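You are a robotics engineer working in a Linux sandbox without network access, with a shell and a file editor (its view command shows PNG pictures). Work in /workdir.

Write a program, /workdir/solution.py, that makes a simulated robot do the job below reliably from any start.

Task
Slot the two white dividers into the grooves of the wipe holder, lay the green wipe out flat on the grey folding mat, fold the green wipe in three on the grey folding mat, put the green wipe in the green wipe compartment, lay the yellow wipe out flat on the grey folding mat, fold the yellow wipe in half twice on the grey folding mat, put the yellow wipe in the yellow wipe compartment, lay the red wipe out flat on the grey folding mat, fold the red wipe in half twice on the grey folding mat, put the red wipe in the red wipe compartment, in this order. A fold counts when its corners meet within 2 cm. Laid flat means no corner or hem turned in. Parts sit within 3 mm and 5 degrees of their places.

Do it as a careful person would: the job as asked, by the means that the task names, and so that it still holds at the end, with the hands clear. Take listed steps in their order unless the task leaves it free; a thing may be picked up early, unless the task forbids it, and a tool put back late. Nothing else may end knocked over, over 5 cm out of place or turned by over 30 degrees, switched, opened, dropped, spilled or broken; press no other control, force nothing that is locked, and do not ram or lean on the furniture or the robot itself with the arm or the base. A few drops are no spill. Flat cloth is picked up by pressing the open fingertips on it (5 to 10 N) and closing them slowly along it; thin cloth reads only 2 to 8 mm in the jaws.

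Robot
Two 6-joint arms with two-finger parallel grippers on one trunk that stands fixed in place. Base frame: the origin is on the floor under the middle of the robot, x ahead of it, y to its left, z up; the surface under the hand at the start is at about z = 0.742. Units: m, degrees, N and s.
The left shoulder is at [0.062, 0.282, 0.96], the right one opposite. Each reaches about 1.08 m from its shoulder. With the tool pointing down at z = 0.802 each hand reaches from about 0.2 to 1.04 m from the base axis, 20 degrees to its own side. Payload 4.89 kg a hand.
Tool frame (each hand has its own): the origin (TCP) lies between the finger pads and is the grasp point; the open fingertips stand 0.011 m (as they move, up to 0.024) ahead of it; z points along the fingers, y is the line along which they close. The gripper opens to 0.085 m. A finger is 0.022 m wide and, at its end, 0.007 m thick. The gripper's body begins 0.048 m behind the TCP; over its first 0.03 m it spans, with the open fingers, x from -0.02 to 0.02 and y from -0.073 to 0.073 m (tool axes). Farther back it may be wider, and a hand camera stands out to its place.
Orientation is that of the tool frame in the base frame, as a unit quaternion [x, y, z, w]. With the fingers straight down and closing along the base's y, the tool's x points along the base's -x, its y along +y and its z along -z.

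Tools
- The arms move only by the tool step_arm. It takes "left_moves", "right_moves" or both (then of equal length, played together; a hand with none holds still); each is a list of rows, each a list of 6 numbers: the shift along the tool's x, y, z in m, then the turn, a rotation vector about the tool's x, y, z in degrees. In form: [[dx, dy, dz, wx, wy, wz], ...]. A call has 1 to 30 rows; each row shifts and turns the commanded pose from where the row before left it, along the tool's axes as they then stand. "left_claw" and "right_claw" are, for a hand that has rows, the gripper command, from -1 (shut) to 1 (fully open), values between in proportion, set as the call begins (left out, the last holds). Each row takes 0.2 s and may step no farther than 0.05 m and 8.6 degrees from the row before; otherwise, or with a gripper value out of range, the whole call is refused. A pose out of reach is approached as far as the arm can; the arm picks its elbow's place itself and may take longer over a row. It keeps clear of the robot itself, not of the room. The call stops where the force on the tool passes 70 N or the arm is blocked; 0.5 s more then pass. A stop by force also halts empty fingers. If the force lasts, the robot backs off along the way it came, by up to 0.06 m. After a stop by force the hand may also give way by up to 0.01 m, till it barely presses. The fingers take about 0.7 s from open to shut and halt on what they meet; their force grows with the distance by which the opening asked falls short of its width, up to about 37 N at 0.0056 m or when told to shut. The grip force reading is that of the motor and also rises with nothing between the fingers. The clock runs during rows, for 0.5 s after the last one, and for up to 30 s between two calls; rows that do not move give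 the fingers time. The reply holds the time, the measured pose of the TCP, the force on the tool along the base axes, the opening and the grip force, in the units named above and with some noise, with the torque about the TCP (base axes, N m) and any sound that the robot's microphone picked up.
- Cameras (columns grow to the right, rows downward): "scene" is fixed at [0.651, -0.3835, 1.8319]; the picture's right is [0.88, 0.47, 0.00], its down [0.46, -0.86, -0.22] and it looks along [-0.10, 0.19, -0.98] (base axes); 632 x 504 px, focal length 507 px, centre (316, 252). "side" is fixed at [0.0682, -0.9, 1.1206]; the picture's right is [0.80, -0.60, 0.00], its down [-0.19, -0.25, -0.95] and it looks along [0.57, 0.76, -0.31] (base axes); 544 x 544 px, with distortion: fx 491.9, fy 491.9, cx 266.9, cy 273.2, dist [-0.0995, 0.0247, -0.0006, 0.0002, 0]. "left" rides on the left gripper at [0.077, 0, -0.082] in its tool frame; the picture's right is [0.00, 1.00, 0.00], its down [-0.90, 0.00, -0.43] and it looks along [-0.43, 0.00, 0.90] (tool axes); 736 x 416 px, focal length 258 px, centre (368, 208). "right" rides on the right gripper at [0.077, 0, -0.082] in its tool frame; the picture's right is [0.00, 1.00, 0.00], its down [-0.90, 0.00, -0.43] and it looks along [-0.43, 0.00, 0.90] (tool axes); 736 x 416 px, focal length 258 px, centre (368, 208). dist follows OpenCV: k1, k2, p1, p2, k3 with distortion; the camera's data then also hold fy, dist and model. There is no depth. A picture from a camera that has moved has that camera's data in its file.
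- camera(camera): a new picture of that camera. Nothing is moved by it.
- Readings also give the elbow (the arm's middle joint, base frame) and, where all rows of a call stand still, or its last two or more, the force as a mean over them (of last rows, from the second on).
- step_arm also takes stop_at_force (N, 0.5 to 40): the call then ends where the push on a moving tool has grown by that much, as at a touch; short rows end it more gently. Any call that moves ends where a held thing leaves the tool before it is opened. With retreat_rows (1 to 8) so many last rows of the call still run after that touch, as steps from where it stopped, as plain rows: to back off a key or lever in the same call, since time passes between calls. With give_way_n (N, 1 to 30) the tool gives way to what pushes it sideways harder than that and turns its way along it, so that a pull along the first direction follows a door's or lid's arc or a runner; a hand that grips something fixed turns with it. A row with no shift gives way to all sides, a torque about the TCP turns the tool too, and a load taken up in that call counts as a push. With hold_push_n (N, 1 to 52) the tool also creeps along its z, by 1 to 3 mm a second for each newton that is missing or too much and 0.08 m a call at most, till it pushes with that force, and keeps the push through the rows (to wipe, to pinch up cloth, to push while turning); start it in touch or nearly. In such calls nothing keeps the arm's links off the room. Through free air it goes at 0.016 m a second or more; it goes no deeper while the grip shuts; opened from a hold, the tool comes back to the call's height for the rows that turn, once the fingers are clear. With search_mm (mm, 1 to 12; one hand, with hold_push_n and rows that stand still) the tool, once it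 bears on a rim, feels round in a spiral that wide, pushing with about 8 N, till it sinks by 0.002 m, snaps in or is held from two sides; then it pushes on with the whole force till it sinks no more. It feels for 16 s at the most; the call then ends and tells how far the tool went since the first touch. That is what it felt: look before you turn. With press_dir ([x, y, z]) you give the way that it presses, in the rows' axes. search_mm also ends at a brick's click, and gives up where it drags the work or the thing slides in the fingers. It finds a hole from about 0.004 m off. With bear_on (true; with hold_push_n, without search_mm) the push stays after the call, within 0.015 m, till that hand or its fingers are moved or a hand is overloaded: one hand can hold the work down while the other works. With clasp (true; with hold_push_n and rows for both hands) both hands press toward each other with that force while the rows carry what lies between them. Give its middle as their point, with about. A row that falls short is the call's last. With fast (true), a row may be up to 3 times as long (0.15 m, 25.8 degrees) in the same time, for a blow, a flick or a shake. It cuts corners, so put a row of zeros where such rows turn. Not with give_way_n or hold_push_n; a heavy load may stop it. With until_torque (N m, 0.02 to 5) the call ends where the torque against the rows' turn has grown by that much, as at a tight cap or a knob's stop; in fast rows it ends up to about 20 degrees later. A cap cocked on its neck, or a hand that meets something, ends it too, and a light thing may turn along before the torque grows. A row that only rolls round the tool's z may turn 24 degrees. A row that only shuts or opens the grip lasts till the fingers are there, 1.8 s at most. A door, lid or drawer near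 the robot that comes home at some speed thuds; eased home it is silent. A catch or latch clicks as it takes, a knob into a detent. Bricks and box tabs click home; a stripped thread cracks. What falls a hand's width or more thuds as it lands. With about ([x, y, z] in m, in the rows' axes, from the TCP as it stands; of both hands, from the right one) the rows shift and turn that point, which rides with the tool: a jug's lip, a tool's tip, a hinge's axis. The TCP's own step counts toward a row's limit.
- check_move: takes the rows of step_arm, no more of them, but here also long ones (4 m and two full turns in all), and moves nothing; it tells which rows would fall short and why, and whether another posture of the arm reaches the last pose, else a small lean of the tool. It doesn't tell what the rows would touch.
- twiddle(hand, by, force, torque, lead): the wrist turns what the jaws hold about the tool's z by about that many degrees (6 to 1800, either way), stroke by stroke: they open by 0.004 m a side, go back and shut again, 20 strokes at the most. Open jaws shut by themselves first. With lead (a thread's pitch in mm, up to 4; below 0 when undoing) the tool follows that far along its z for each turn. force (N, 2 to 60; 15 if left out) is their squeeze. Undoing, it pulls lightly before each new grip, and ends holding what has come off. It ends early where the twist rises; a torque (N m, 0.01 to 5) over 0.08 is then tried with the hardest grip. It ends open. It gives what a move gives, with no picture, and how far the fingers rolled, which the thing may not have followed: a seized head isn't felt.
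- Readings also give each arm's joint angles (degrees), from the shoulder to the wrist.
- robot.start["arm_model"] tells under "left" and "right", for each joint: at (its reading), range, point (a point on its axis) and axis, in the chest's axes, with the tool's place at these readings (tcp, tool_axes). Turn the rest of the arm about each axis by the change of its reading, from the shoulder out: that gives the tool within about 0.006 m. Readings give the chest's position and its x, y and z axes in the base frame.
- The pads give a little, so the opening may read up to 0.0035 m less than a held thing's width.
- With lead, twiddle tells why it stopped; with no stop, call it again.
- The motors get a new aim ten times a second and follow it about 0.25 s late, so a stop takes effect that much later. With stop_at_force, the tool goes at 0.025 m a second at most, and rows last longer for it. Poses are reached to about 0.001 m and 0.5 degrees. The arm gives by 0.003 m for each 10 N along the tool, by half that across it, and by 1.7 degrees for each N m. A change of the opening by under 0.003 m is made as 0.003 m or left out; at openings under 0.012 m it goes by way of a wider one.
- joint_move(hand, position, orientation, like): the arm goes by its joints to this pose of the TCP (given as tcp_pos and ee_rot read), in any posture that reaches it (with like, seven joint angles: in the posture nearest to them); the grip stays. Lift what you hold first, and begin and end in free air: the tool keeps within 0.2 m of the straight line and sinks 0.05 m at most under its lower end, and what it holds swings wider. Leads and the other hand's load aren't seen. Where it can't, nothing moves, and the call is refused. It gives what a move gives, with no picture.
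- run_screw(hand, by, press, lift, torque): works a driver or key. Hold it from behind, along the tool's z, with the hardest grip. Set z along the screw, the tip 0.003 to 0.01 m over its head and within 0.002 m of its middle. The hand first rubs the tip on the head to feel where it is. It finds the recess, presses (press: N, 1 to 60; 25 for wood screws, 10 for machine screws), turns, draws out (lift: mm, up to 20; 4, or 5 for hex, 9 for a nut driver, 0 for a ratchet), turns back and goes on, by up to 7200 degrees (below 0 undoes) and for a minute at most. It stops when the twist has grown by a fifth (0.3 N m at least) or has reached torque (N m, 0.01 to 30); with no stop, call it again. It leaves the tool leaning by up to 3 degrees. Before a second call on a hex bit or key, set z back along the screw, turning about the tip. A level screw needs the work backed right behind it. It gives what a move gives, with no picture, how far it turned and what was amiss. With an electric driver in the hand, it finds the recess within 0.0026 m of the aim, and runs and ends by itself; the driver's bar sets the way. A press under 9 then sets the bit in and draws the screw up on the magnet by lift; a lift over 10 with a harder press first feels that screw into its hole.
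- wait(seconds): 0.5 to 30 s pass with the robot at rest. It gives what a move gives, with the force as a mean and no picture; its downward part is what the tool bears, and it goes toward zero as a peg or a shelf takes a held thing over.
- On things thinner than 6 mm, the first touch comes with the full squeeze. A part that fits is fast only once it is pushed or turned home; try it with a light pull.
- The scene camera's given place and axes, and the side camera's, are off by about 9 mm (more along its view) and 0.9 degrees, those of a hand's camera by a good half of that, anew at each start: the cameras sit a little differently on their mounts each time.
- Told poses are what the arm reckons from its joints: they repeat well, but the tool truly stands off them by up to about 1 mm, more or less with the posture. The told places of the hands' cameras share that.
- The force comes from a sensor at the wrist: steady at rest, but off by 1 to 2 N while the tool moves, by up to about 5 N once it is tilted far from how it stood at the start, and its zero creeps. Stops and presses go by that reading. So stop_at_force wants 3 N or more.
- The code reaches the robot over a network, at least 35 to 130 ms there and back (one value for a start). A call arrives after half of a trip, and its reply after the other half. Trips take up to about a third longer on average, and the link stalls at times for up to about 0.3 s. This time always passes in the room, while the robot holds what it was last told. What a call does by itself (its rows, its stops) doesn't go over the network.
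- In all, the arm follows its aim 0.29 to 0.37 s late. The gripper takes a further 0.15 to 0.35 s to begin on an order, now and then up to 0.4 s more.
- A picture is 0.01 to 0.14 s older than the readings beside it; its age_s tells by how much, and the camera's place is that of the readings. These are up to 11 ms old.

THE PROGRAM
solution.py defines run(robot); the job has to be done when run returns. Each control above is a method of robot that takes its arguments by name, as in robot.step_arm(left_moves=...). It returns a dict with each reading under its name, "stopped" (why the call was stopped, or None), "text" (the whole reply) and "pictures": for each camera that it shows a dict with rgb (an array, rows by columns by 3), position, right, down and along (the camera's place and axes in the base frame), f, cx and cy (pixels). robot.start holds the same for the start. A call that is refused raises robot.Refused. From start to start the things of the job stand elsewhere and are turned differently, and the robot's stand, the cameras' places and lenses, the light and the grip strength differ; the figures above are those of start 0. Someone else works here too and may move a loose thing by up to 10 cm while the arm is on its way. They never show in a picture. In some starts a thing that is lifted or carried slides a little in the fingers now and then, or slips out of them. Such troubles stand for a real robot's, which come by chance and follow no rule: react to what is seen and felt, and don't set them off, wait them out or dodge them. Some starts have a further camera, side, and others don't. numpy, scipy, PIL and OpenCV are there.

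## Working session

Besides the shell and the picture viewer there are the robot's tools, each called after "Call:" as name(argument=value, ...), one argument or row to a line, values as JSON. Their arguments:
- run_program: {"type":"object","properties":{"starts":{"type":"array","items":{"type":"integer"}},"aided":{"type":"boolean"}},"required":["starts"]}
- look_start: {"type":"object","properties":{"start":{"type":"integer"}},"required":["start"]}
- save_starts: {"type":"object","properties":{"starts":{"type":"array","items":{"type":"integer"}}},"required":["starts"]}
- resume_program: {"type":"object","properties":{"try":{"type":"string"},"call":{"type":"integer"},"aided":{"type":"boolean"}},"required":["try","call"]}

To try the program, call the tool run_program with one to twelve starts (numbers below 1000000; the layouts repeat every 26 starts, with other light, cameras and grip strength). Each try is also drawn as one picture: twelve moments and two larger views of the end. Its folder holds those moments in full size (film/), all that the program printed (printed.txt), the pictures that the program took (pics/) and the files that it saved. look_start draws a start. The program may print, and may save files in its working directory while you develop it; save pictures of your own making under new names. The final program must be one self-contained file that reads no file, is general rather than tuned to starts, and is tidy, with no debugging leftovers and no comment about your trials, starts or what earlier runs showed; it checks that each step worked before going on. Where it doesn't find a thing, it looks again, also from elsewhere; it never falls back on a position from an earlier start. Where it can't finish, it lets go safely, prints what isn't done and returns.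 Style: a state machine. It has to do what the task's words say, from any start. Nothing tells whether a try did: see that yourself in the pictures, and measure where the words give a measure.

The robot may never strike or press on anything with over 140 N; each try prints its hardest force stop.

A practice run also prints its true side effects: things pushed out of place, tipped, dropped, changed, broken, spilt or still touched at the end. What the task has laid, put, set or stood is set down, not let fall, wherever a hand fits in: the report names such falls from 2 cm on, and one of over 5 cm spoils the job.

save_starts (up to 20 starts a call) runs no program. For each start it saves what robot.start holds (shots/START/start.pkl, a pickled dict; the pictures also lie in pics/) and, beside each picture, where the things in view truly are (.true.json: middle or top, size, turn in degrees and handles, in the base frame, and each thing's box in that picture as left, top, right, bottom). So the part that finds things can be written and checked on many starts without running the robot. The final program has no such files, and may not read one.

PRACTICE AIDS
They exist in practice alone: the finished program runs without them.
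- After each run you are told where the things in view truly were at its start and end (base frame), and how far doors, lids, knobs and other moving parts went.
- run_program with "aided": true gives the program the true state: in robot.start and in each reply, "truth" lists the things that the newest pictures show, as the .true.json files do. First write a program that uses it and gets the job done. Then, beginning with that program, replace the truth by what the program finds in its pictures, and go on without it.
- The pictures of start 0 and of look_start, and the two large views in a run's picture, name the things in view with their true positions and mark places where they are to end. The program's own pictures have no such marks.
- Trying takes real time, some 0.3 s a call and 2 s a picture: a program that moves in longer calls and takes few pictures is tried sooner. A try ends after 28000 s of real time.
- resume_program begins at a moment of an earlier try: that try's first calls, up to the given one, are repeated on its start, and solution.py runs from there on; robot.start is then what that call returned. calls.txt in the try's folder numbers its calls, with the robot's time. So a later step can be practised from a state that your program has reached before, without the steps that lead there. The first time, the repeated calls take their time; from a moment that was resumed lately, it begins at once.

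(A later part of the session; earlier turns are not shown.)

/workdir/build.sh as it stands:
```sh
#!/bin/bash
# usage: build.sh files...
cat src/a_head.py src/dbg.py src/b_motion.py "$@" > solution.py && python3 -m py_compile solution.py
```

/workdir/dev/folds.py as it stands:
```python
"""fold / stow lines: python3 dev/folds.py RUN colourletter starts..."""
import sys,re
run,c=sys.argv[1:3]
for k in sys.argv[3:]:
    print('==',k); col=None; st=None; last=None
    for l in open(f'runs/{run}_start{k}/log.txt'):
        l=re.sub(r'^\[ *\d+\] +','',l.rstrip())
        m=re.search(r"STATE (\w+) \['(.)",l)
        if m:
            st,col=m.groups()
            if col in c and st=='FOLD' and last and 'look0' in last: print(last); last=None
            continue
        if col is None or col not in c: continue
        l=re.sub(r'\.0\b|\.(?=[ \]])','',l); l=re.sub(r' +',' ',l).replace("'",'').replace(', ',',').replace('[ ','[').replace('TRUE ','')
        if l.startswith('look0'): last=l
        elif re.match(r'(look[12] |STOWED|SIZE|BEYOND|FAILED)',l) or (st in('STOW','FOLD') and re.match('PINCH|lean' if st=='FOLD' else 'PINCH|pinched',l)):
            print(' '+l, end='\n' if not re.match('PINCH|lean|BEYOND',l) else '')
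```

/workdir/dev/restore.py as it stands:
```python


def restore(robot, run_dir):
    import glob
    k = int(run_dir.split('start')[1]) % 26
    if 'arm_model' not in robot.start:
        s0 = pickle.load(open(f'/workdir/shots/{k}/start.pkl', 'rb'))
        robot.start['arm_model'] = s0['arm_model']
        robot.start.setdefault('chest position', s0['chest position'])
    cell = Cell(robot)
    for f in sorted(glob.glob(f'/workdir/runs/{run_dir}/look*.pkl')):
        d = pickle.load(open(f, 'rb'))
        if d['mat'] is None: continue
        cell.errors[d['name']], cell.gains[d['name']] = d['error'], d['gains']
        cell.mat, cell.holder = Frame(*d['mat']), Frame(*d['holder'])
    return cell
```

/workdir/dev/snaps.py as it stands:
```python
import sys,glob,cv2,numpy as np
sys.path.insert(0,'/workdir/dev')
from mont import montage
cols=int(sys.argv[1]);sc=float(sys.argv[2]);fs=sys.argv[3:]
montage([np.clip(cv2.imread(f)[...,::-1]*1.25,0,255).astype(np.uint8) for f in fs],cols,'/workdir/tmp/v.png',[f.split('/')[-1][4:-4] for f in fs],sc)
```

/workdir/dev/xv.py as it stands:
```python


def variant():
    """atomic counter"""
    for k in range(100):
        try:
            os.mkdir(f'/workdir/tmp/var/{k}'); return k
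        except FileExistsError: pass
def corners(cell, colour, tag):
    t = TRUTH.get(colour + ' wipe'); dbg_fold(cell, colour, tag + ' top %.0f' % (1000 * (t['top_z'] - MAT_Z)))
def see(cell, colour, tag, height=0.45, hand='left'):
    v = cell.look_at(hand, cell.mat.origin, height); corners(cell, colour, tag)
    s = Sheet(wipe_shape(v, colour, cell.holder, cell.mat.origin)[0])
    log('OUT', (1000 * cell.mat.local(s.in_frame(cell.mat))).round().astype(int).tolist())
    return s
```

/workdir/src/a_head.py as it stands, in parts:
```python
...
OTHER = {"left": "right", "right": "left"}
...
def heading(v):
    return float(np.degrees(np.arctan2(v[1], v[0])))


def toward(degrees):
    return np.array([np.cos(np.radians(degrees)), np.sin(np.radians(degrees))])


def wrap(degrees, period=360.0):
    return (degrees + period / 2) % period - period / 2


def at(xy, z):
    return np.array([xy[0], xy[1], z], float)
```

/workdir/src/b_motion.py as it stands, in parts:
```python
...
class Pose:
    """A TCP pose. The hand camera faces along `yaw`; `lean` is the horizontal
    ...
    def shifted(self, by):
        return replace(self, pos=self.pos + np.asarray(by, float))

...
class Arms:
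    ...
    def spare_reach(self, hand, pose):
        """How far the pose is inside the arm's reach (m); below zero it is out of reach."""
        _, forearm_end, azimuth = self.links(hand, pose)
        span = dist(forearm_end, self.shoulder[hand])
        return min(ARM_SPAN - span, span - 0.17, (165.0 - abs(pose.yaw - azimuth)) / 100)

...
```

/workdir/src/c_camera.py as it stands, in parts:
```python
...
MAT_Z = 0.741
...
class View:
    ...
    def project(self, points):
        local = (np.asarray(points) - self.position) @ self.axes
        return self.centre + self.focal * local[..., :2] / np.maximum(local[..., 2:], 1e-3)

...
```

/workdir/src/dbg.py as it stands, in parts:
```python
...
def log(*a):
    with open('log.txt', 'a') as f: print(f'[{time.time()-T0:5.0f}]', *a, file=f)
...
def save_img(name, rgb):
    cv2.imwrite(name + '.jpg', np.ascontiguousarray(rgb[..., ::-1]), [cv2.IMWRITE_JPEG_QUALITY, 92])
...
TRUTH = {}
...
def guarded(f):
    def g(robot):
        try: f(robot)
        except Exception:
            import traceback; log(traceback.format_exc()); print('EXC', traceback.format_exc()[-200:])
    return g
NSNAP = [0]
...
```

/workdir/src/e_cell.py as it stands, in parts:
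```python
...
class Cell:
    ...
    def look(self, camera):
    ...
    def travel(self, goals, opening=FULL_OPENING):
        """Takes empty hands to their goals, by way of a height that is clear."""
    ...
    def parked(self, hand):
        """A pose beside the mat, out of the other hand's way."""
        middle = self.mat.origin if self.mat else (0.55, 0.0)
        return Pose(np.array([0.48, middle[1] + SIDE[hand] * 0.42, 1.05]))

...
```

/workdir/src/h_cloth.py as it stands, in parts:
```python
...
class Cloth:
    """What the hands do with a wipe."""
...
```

```bash
cd /workdir && cat > dev/e12.py <<'EOF'

def closeup(cell, hand, target, azimuth, elevation, distance, z=MAT_Z):
    """camera at `distance` from the target, seeing it along azimuth from this elevation"""
    ray = at(np.cos(np.radians(elevation)) * toward(azimuth), -np.sin(np.radians(elevation)))
    # camera looks back toward the fingers: hand camera side faces away from target
    yaw = wrap(azimuth + 180)
    lean = (90 - elevation - 11) * toward(azimuth)
    pose = Pose(np.zeros(3), yaw, tuple(lean))
    cam = at(target, z) - distance * ray
    pose = pose.shifted(cam - pose.axes @ np.array([0.077, 0, -0.082]))
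    log('closeup', pose, cell.arms.spare_reach(hand, pose))
    cell.travel({hand: pose, OTHER[hand]: cell.parked(OTHER[hand])})
    return cell.look(hand)
def run(robot):
    cell = restore(robot, '013_start0'); arms = cell.arms; cloth = Cloth(cell); colour = 'green'
    s = see(cell, colour, 'before')
    c = np.array(TRUTH['green wipe']['own_corners'])[:, :2].mean(axis=0)
    az = heading(s.middle - c)
    for el, d, daz in ((80, 0.17, 0), (60, 0.18, 0), (45, 0.2, 0), (60, 0.18, 45), (60, 0.18, -45)):
        v = closeup(cell, 'left', c, az + daz, el, d)
        u = v.project(at(c, MAT_Z)).astype(int)
        im = np.clip(v.rgb, 0, 255).astype(np.uint8).copy()
        crop = lambda im: cv2.resize(np.pad(im, ((100, 100), (100, 100), (0, 0)))[u[1] + 100 - 70:u[1] + 100 + 50, u[0] + 100 - 80:u[0] + 100 + 80], None, fx=3, fy=3, interpolation=cv2.INTER_CUBIC)
        a = crop(im); b = a.copy()
        for q in TRUTH['green wipe']['own_corners']:
            p = (v.project(np.array(q)) - u + (80, 70)) * 3 + 1; cv2.circle(a, (int(p[0]), int(p[1])), 2, (255, 0, 255), -1)
        NSNAP[0] += 1; save_img(f'snap{NSNAP[0]:02d}', a)
run = guarded(run)
EOF
./build.sh src/[c-j]_*.py dev/restore.py dev/xv.py dev/e12.py; cat dev/last.sh
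```

```text
#!/bin/bash
# usage: last.sh pattern [cols]
R=$(ls -d runs/* | tail -1); date +%T; grep -E "$1|Trace|Error|stopped" $R/log.txt | sed -E 's/^\[ *[0-9]+\] +//; s/sides \[[^]]*\] //; s/\([0-9.]+s, real [0-9.]+\) //; s/0\.0/.0/g; s/\{.hold_push_n.: /{/' | cut -c1-${3:-170}; python3 dev/snaps.py ${2:-4} 1 $R/snap*
```

Call:
resume_program(
  try="013_start0",
  call=100,
  aided=true,
)

```text
start 0: the program ran to its end; ended at 167 s after 16 calls; force stops 0; side effects: none; picture: runs/023_start0/film.png
truly, at the start (base frame, m): white divider middle [0.751, -0.365, 0.78], turned -90.0 degrees; white divider middle [0.795, -0.365, 0.78], turned -90.0 degrees; green wipe middle [0.797, 0.071, 0.754], its own corners [[0.825, 0.111, 0.741], [0.758, 0.168, 0.753], [0.774, -0.025, 0.741], [0.88, 0.017, 0.743]], 29% lying open; grey folding mat top [0.538, -0.005, 0.741], turned -90.0 degrees; green wipe compartment top [0.644, -0.373, 0.744], turned -90.0 degrees; yellow wipe middle [0.503, 0.321, 0.756], its own corners [[0.481, 0.269, 0.741], [0.549, 0.222, 0.754], [0.501, 0.393, 0.744], [0.45, 0.409, 0.741]], 35% lying open; yellow wipe compartment top [0.482, -0.287, 0.744], turned -90.0 degrees; red wipe middle [0.726, 0.407, 0.757], its own corners [[0.687, 0.435, 0.741], [0.633, 0.367, 0.76], [0.809, 0.396, 0.741], [0.765, 0.482, 0.743]], 26% lying open; red wipe compartment top [0.482, -0.459, 0.744], turned -90.0 degrees
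truly, at the end (base frame, m): white divider middle [0.751, -0.365, 0.78], turned -90.0 degrees; white divider middle [0.795, -0.365, 0.78], turned -90.0 degrees; green wipe middle [0.608, 0.077, 0.746], its own corners [[0.674, 0.133, 0.751], [0.662, 0.136, 0.764], [0.668, 0.147, 0.754], [0.675, 0.138, 0.742]], 27% lying open; grey folding mat top [0.538, -0.005, 0.741], turned -90.0 degrees; green wipe compartment top [0.644, -0.373, 0.744], turned -90.0 degrees; yellow wipe middle [0.503, 0.321, 0.756], its own corners [[0.481, 0.269, 0.741], [0.549, 0.222, 0.754], [0.501, 0.393, 0.744], [0.45, 0.409, 0.741]], 35% lying open; yellow wipe compartment top [0.482, -0.287, 0.744], turned -90.0 degrees; red wipe middle [0.726, 0.407, 0.757], its own corners [[0.687, 0.435, 0.741], [0.633, 0.367, 0.76], [0.809, 0.396, 0.741], [0.765, 0.482, 0.743]], 26% lying open; red wipe compartment top [0.482, -0.459, 0.744], turned -90.0 degrees
```

```bash
cd /workdir; dev/last.sh 'TRUE|OUT|closeup|Error|Trace' 3 480
```

```text
16:52:40
TRUE before top 24 g 0.27 137,138,10 125,141,23 131,152,13 138,143,1 max2d 15 3d 26
OUT [[-3, 9], [141, 7], [142, 153], [-3, 157]]
closeup Pose(pos=array([0.7473, 0.2135, 0.8278]), yaw=44.04427795448197, lean=(np.float64(0.7188027563184698), np.float64(0.6952140659602412))) 0.19916169579223986
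closeup Pose(pos=array([0.7676, 0.2331, 0.7943]), yaw=44.04427795448197, lean=(np.float64(-13.657252370050927), np.float64(-13.209067253244582))) 0.1393135707826687
closeup Pose(pos=array([0.7843, 0.2493, 0.7714]), yaw=44.04427795448197, lean=(np.float64(-24.439293714827972), np.float64(-23.6372782426482))) .08413556759324237
closeup Pose(pos=array([0.672 , 0.2746, 0.7943]), yaw=89.04427795448197, lean=(np.float64(-0.31691473532065034), np.float64(-18.997356791157465))) 0.3049865284187372
closeup Pose(pos=array([0.8058, 0.1362, 0.7943]), yaw=-0.95572204551803, lean=(np.float64(-18.997356791157465), np.float64(0.3169147353206491))) .038480612193915076
```

View /workdir/tmp/v.png

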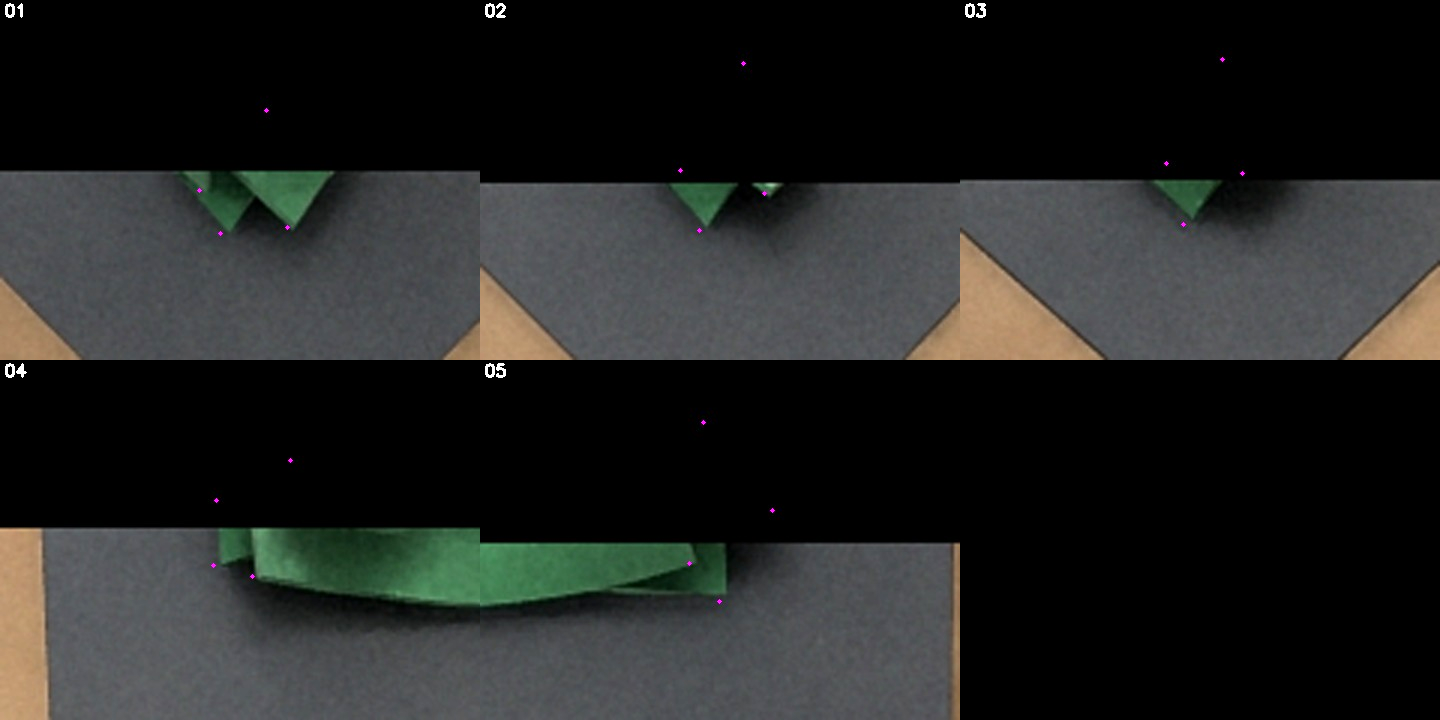

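```bash
cd /workdir && sed -i 's/yaw = wrap(azimuth + 180)/yaw = wrap(azimuth)/' dev/e12.py && ./build.sh src/[c-j]_*.py dev/restore.py dev/xv.py dev/e12.py
```

```text
(no output)
```

Call:
resume_program(
  try="013_start0",
  call=100,
  aided=true,
)

```text
start 0: the program ran to its end; ended at 167 s after 13 calls; force stops 0; side effects: none; picture: runs/024_start0/film.png
truly, at the start (base frame, m): white divider middle [0.751, -0.365, 0.78], turned -90.0 degrees; white divider middle [0.795, -0.365, 0.78], turned -90.0 degrees; green wipe middle [0.797, 0.071, 0.754], its own corners [[0.825, 0.111, 0.741], [0.758, 0.168, 0.753], [0.774, -0.025, 0.741], [0.88, 0.017, 0.743]], 29% lying open; grey folding mat top [0.538, -0.005, 0.741], turned -90.0 degrees; green wipe compartment top [0.644, -0.373, 0.744], turned -90.0 degrees; yellow wipe middle [0.503, 0.321, 0.756], its own corners [[0.481, 0.269, 0.741], [0.549, 0.222, 0.754], [0.501, 0.393, 0.744], [0.45, 0.409, 0.741]], 35% lying open; yellow wipe compartment top [0.482, -0.287, 0.744], turned -90.0 degrees; red wipe middle [0.726, 0.407, 0.757], its own corners [[0.687, 0.435, 0.741], [0.633, 0.367, 0.76], [0.809, 0.396, 0.741], [0.765, 0.482, 0.743]], 26% lying open; red wipe compartment top [0.482, -0.459, 0.744], turned -90.0 degrees
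truly, at the end (base frame, m): white divider middle [0.751, -0.365, 0.78], turned -90.0 degrees; white divider middle [0.795, -0.365, 0.78], turned -90.0 degrees; green wipe middle [0.608, 0.077, 0.746], its own corners [[0.674, 0.133, 0.751], [0.662, 0.136, 0.764], [0.668, 0.147, 0.754], [0.675, 0.138, 0.742]], 27% lying open; grey folding mat top [0.538, -0.005, 0.741], turned -90.0 degrees; green wipe compartment top [0.644, -0.373, 0.744], turned -90.0 degrees; yellow wipe middle [0.503, 0.321, 0.756], its own corners [[0.481, 0.269, 0.741], [0.549, 0.222, 0.754], [0.501, 0.393, 0.744], [0.45, 0.409, 0.741]], 35% lying open; yellow wipe compartment top [0.482, -0.287, 0.744], turned -90.0 degrees; red wipe middle [0.726, 0.407, 0.757], its own corners [[0.687, 0.435, 0.741], [0.633, 0.367, 0.76], [0.809, 0.396, 0.741], [0.765, 0.482, 0.743]], 26% lying open; red wipe compartment top [0.482, -0.459, 0.744], turned -90.0 degrees
EXC ^^^^^^^^^^^^^^^^^^^^^^^^^^^^^^^^^^^^^^^^^^^^^^
  File "solution.py", line 597, in travel
    raise StepFailed("a hand did not get to its place")
<run_path>.StepFailed: a hand did not get to its place
```

```bash
cd /workdir && dev/last.sh 'TRUE|Error|Trace' 3 480
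```

```text
16:54:09
TRUE before top 24 g 0.27 137,138,10 125,141,23 131,152,13 138,143,1 max2d 15 3d 26
Traceback (most recent call last):
```

View /workdir/tmp/v.png

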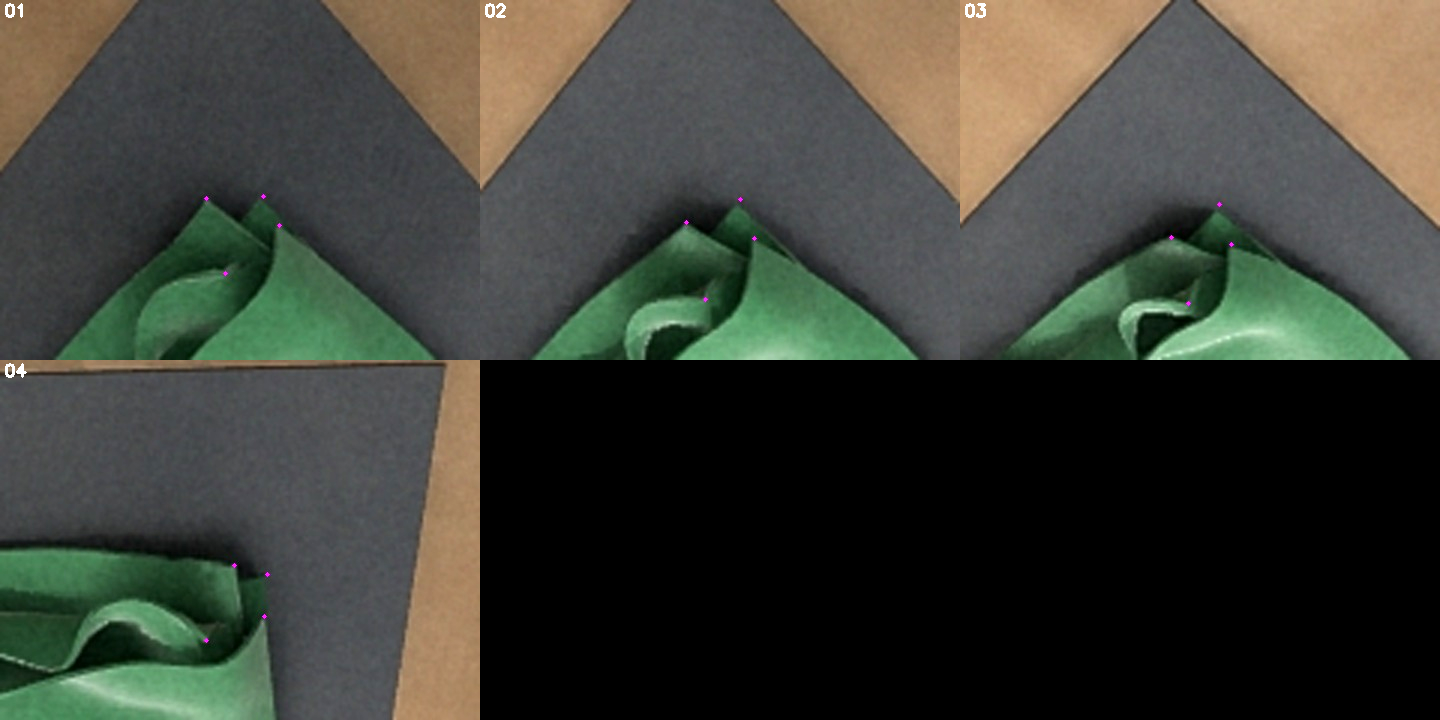

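```bash
cd /workdir && python3 dev/folds.py 020 g 0 8 9 3 22 14 | cut -c1-150; grep -h SHEET runs/020_start*/log.txt | awk '/True/' | sed -E 's/^\[ *[0-9]+\] +//' | awk '{gsub(/[\[\].]/," "); if ($2>255&&$3>255&&$4>255&&$5>255) print}' | head -40 | tr -s ' ' | paste - - | cut -c1-160
```

```text
== 0
 FAILED no standing divider was found
 FAILED no standing divider was found
 FAILED no standing divider was found
 FAILED no standing divider was found
 FAILED no standing divider was found
== 8
look0 g 0.95 -139,151,1 -136,-127,4 113,-123,1 114,149,1
 PINCH [(l,1,2,0.0029),(r,1,2,0.0085)] lean 45 look1 g 0.63 -139,150,1 -136,-127,4 -46,-116,18 -49,152,17
 SIZE 1 [[-11,-0],[6,12]] miss [3 6 4 5] dent [1 1 2 1]
 PINCH [(l,1,0,0.0029),(r,1,0,0.0029)] lean 45 look2 g 0.33 31,146,18 13,-124,22 -35,-118,16 -28,155,18
 SIZE 2 [[-0,-5],[19,10]] miss [5 3 -0 5] dent [2 1 1 2]
 PINCH [(l,3,1,0.004),(r,3,1,0.0036)] pinched g 0.28 17,142,29 10,-122,19 -40,-117,16 -27,155,18
 FAILED the pinch did not catch all layers
 look2 g 0.33 28,147,21 12,-123,20 -42,-116,16 -32,156,16
 SIZE 2 [[-3,2],[19,8]] miss [6 5 5 5] dent [1 4 1 1]
 PINCH [(l,3,1,0.0032),(r,3,1,0.004)] pinched g 0.28 16,149,17 -0,-123,18 -47,-116,17 -35,157,14
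 FAILED the pinch did not catch all layers
 look2 g 0.33 18,147,24 1,-124,16 -53,-115,18 -42,156,15
 SIZE 2 [[-4,5],[20,8]] miss [5 7 8 6] dent [1 6 1 1]
 PINCH [(l,3,1,0.0032),(r,3,1,0.0036)] pinched g 0.27 11,147,18 -7,-122,19 -52,-115,18 -42,156,14
 FAILED the pinch did not catch all layers
 look2 g 0.33 14,146,21 -7,-124,17 -56,-115,18 -46,156,14
 SIZE 2 [[-9,9],[19,7]] miss [5 4 8 5] dent [1 4 1 1]
 PINCH [(l,3,2,0.0088),(r,3,2,0.0032)] pinched g 0.28 13,144,20 -13,-124,18 -58,-114,17 -48,155,13
 FAILED the pinch did not catch all layers
 look2 g 0.33 16,145,18 -14,-125,17 -62,-113,17 -49,155,14
 SIZE 2 [[-16,11],[19,9]] miss [4 4 10 5] dent [1 5 1 0]
 PINCH [(l,3,1,0.0032),(r,3,1,0.0032)] pinched g 0.27 14,145,15 -20,-125,18 -67,-111,15 -48,156,15
 FAILED the pinch did not catch all layers
 look2 g 0.31 15,145,20 -20,-126,16 -70,-110,16 -51,155,15
 SIZE 2 [[-17,3],[16,8]] miss [3 9 7 4] dent [2 6 1 1]
 PINCH [(l,3,1,0.004),(r,3,1,0.0036)] pinched g 0.26 5,146,16 -24,-123,19 -73,-110,15 -51,157,14
 FAILED the pinch did not catch all layers
 look2 g 0.3 12,144,18 -25,-125,18 -73,-110,15 -57,155,12
 SIZE 2 [[-20,7],[14,4]] miss [2 11 8 5] dent [2 6 1 2]
look0 g 0.97 133,148,12 127,-124,12 -141,-127,9 -138,149,6
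 PINCH [(l,1,1,0.006),(r,1,1,0.004)] lean 45== 9
look0 g 0.98 -143,-132,3 -145,144,1 129,149,11 127,-126,13
 PINCH [(l,1,0,0.0027),(r,1,0,0.0016)] lean 45 look1 g 0.7 -136,-134,3 -143,143,2 -33,146,3 -27,-129,4
 SIZE 1 [[9,8],[1,3]] miss [1 3 1 3] dent [1 1 1 1]
 PINCH [(l,1,0,0.0027),(r,1,0,0.0024)] lean 39 look2 g 0.36 44,-124,23 29,145,20 -17,152,3 -29,-126,4
 SIZE 2 [[5,8],[10,2]] miss [7 -0 -1 6] dent [1 1 1 1]
 PINCH [(l,3,1,0.004),(r,3,1,0.0096)] pinched g 0.32 38,-121,27 30,143,28 -15,153,3 -32,-124,5
 STOWED g 0.27 137,-500,32 119,-232,31 109,-228,5 89,-500,6 max2d 11 3d 28
 BEYOND -19 [-2 -4] SIZE 2 [[-14,-29],[5,-5]] miss [6 -4 -3 3] dent [1 2 1 1]
== 3
look0 g 0.98 -147,144,2 -133,-131,14 136,-127,7 129,140,1
 PINCH [(l,1,0,0.0025),(r,1,0,0.0045)] lean 45 look1 g 0.69 -147,143,2 -133,-131,14 -27,-129,5 -25,133,12
 SIZE 1 [[10,7],[-4,6]] miss [1 4 3 2] dent [1 0 1 1]
 PINCH [(l,1,1,0.0028),(r,1,1,0.002)] lean 45 look2 g 0.37 31,146,19 47,-123,13 -9,-134,5 -23,132,9
 SIZE 2 [[10,3],[10,6]] miss [6 4 -1 -1] dent [1 2 1 2]
 PINCH [(l,3,0,0.0048),(r,3,0,0.0045)] pinched g 0.31 19,146,27 29,-116,4 -16,-134,13 -26,130,6
 STOWED g 0.37 137,-230,19 145,-492,7 94,-508,8 85,-252,10
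 BEYOND 12 [10 -2] SIZE 2 [[11,21],[4,-4]] miss [5 3 9 19] dent [1 2 17 4]
== 22
 FAILED the pinch did not catch the wipe
 FAILED the wipe slipped from the fingers
look0 g 0.98 124,-121,13 126,152,13 -145,151,12 -143,-122,1
 PINCH [(l,1,0,0.0036),(r,1,0,0.0023)] lean 45 look1 g 0.65 -49,-117,4 -57,147,14 -143,152,12 -143,-122,1
 SIZE 1 [[-3,-5],[1,3]] miss [3 5 3 6] dent [1 1 1 1]
 PINCH [(l,1,0,0.0023),(r,1,0,0.0023)] lean 45 look2 g 0.33 -41,-122,3 -44,151,9 19,153,13 14,-116,15
 SIZE 2 [[-6,-3],[14,0]] miss [8 5 -2 1] dent [1 1 1 3]
 PINCH [(l,3,2,0.0036),(r,3,2,0.0044)] pinched g 0.27 -41,-123,3 -52,148,8 4,153,19 10,-104,13
 FAILED the pinch did not catch all layers
 look2 g 0.31 -43,-124,3 -56,146,7 14,153,15 8,-108,17
 SIZE 2 [[-13,-2],[17,-2]] miss [9 7 -1 3] dent [2 1 2 1]
 PINCH [(l,3,2,0.0061),(r,3,2,0.0053)] pinched g 0.26 -43,-127,3 -60,144,8 -1,152,21 1,-103,17
 STOWED g 0.31 79,-505,5 74,-233,9 146,-233,12 117,-492,24 max2d 40 3d 44
 BEYOND -16 [-4 4] SIZE 2 [[-15,-3],[18,-15]] miss [13 1 -0 9] dent [3 2 2 6]
== 14
 FAILED the pinch did not catch the wipe
 FAILED the wipe slipped from the fingers
look0 g 0.97 -130,-141,6 137,-130,6 127,137,11 -144,130,1
 PINCH [(l,1,0,0.0016),(r,1,0,0.0027)] lean 45 look1 g 0.69 -130,-141,6 -21,-133,16 -36,136,4 -144,130,1
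 SIZE 1 [[4,14],[-0,6]] miss [7 3 5 2] dent [1 1 1 3]
 PINCH [(l,1,1,0.0073),(r,1,1,0.0032)] lean 27 look2 g 0.37 37,-139,9 -10,-134,16 -30,139,5 28,125,22
 SIZE 2 [[12,4],[13,6]] miss [3 6 4 -1] dent [1 3 1 1]
 PINCH [(l,3,1,0.0073),(r,3,1,0.0032)] pinched g 0.33 31,-138,7 -10,-134,16 -28,140,4 22,129,28 max2d 41 3d 42
 FAILED the pinch did not catch all layers
 look2 g 0.35 30,-139,6 -18,-133,16 -30,139,5 24,127,30
 SIZE 2 [[13,-5],[14,3]] miss [3 7 8 -1] dent [1 4 2 1]
 PINCH [(l,3,1,0.0073),(r,3,1,0.0032)] pinched g 0.32 26,-141,4 -24,-133,16 -31,141,3 16,126,33
 FAILED the pinch did not catch all layers
 look2 g 0.35 19,-141,6 -29,-133,15 -35,140,3 27,124,32
 SIZE 2 [[19,-7],[15,4]] miss [10 7 5 0] dent [4 3 0 1]
 PINCH [(l,3,1,0.0065),(r,3,1,0.0032)] pinched g 0.31 18,-143,4 -30,-133,16 -40,138,3 15,129,32
 FAILED the pinch did not catch all layers
 look2 g 0.34 18,-143,5 -31,-133,16 -43,136,4 20,122,34
 SIZE 2 [[13,-4],[14,6]] miss [7 8 11 2] dent [5 3 1 1]
 PINCH [(l,3,1,0.0067),(r,3,1,0.0027)] pinched g 0.32 12,-145,4 -36,-133,16 -45,137,3 13,128,32
 FAILED the pinch did not catch all layers
 look2 g 0.35 9,-145,6 -40,-133,16 -46,135,4 19,118,34
 SIZE 2 [[15,-4],[15,5]] miss [9 8 13 2] dent [5 3 1 1]
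 PINCH [(l,3,1,0.0059),(r,3,1,0.0043)] pinched g 0.32 9,-144,6 -41,-133,16 -44,137,3 14,127,32
 STOWED g 0.35 120,-487,9 80,-491,14 88,-245,6 137,-241,46 max2d 40 3d 41
 BEYOND 11 [11 -4] SIZE 2 [[50,6],[-22,-6]] miss [9 13 24 21] dent [11 3 16 7]
SHEET 282 279 277 278 miss 18 4 1 0 dent 1 0 2 1 2 True	SHEET 280 277 272 278 miss 14 4 0 -0 dent 7 1 1 1 1 True
SHEET 282 265 282 281 miss 5 1 6 -0 dent 1 1 2 1 4 True	SHEET 279 270 280 280 miss 9 4 1 4 dent 1 1 2 1 1 True
SHEET 268 274 267 280 miss 4 4 7 3 dent 1 4 1 1 7 True	SHEET 282 269 278 275 miss 5 5 4 2 dent 1 1 2 1 6 True
SHEET 278 281 278 279 miss 4 3 -1 3 dent 1 2 0 1 5 True	SHEET 276 280 278 278 miss 5 6 -2 1 dent 2 1 2 0 4 True
SHEET 281 277 279 275 miss 4 4 -2 1 dent 2 1 2 1 3 True	SHEET 283 265 267 275 miss 15 4 -3 -2 dent 2 1 4 5 11 True
SHEET 283 266 268 275 miss 9 4 -3 -1 dent 2 1 4 5 11 True	SHEET 278 278 280 278 miss 3 4 0 5 dent 2 1 2 2 8 True
SHEET 274 281 282 280 miss 4 0 1 4 dent 1 2 1 1 4 True	SHEET 263 271 283 279 miss 7 3 7 5 dent 1 4 2 4 29 True
SHEET 274 281 277 281 miss 2 -0 -1 5 dent 1 3 1 1 3 True	SHEET 272 272 279 275 miss 5 8 -1 -0 dent 1 2 7 1 13 True
SHEET 278 280 278 268 miss 2 5 2 -2 dent 1 1 2 2 8 True	SHEET 281 269 271 267 miss 5 5 -1 -4 dent 1 1 2 1 5 True
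SHEET 275 277 277 280 miss 3 1 -3 4 dent 1 3 1 2 4 True	SHEET 281 282 283 275 miss 1 3 5 -0 dent 1 0 1 1 2 True
SHEET 279 276 273 281 miss 5 -0 2 6 dent 1 3 1 2 4 True	SHEET 284 267 269 283 miss 3 10 1 3 dent 2 1 6 1 15 True
SHEET 279 270 274 281 miss 16 3 2 2 dent 4 0 2 1 3 True	SHEET 275 276 279 277 miss 15 4 6 4 dent 5 1 2 1 8 True
SHEET 262 277 285 282 miss 12 2 8 6 dent 1 3 1 4 8 True	SHEET 265 280 286 280 miss 7 2 11 4 dent 1 2 1 1 15 True
SHEET 278 279 276 279 miss 11 6 9 -1 dent 3 1 1 1 9 True	
```

```bash
cd /workdir && tail -32 runs/020_start22/log.txt | head -24 | sed -E 's/^\[ *[0-9]+\] +//' | cut -c1-190; ls runs/020_start22/pics | tail -12; tail -12 runs/020_start22/calls.txt | cut -c1-120
```

```text
STATE INSPECT_WIPE ['red'] 850
t=851.3 (0.9s, real 1.4) l [0.5579, 0.178, 0.86] e1 F[1.6, 0.9, 2.4] o0.0208 r [0.4797, -0.4241, 1.0494] e1 F[0.6, -0.2, 0.1] o0.0389 {'fast': True}  
t=853.1 (1.8s, real 1.9) l [0.48, -0.0048, 1.1096] e1 F[-0.7, 0.0, 0.9] o0.0853 r [0.4794, -0.424, 1.0497] e1 F[0.3, 0.6, 0.3] o0.0848 {'fast': True}  
look 78 left
TRUE look2 r 0.26 131,150,2 130,151,4 122,164,5 125,159,5 max2d 17 3d 17
SIZE 2 [[10.0, -0.0], [6.0, -4.0]] miss [10.  4.  3.  2.] dent [1. 1. 1. 6.]
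STATE STOW ['red'] 853
t=856.4 (3.3s, real 4.1) l [0.4801, 0.4154, 1.0501] e0 F[-0.2, -0.2, 0.5] o0.0393 r [0.5702, 0.0322, 0.8115] e1 F[-0.2, -0.4, -1.4] o0.0389 {'fast': True}  
look 79 right
moved? 860 0
t=857.7 (1.3s, real 3.1) r [0.5698, 0.0321, 0.7688] e1 F[-1.0, 0.7, 0.8] o0.0389   
t=859.0 (1.3s, real 6.0) r [0.57, 0.0325, 0.7664] e2 F[-3.0, -1.5, 8.2] o0.0397 {'hold_push_n': 7.0}  
t=860.1 (1.1s, real 5.6) r [0.5699, 0.0331, 0.7674] e3 F[-3.1, -4.4, 7.4] o0.0323 {'hold_push_n': 7.0}  
t=861.3 (1.2s, real 6.5) r [0.5704, 0.0379, 0.768] e2 F[-1.7, -5.4, 7.2] o0.0235 {'hold_push_n': 7.0}  
t=862.4 (1.1s, real 6.4) r [0.5705, 0.0404, 0.768] e2 F[-0.4, -4.6, 6.7] o0.016 {'hold_push_n': 7.0}  
t=864.2 (1.8s, real 8.4) r [0.5703, 0.041, 0.7681] e2 F[-2.2, -3.4, 6.4] o0.0128 {'hold_push_n': 7.0}  
t=866.0 (1.8s, real 7.9) r [0.5703, 0.0414, 0.7679] e3 F[-2.3, -3.2, 7.1] o0.0092 {'hold_push_n': 7.0}  
t=867.0 (1.0s, real 4.1) r [0.5703, 0.0414, 0.7679] e3 F[-2.1, -3.0, 6.9] o0.0092   
PINCH [('r', 4, 0, 0.0092)]
TRUE pinched r 0.23 131,150,1 129,155,2 123,166,4 127,158,3 max2d 18 3d 18
t=872.4 (5.4s, real 28.3) r [0.4419, -0.3873, 0.9424] e3 F[-0.2, 0.4, -0.3] o0.0092   
t=875.9 (3.5s, real 16.2) r [0.4465, -0.4942, 0.7755] e0 F[-0.4, 0.0, 1.0] o0.0092   
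t=877.0 (1.1s, real 4.4) r [0.4469, -0.5036, 0.7757] e0 F[-0.3, 0.2, -0.1] o0.0344   
t=878.6 (1.6s, real 2.8) r [0.4468, -0.5036, 0.8554] e0 F[0.5, 0.5, -0.5] o0.0344   
523_left.json
523_left.png
534_left.json
534_left.png
536_left.json
536_left.png
549_left.json
549_left.png
551_right.json
551_right.png
565_right.json
565_right.png
501 861.3 s step_arm
502 862.4 s step_arm
503 864.2 s step_arm
504 866.0 s step_arm
505 867.0 s step_arm
506 872.4 s step_arm
507 875.9 s step_arm
508 877.0 s step_arm
509 878.6 s step_arm
510 880.6 s step_arm
511 880.7 s camera
512 882.1 s step_arm
```

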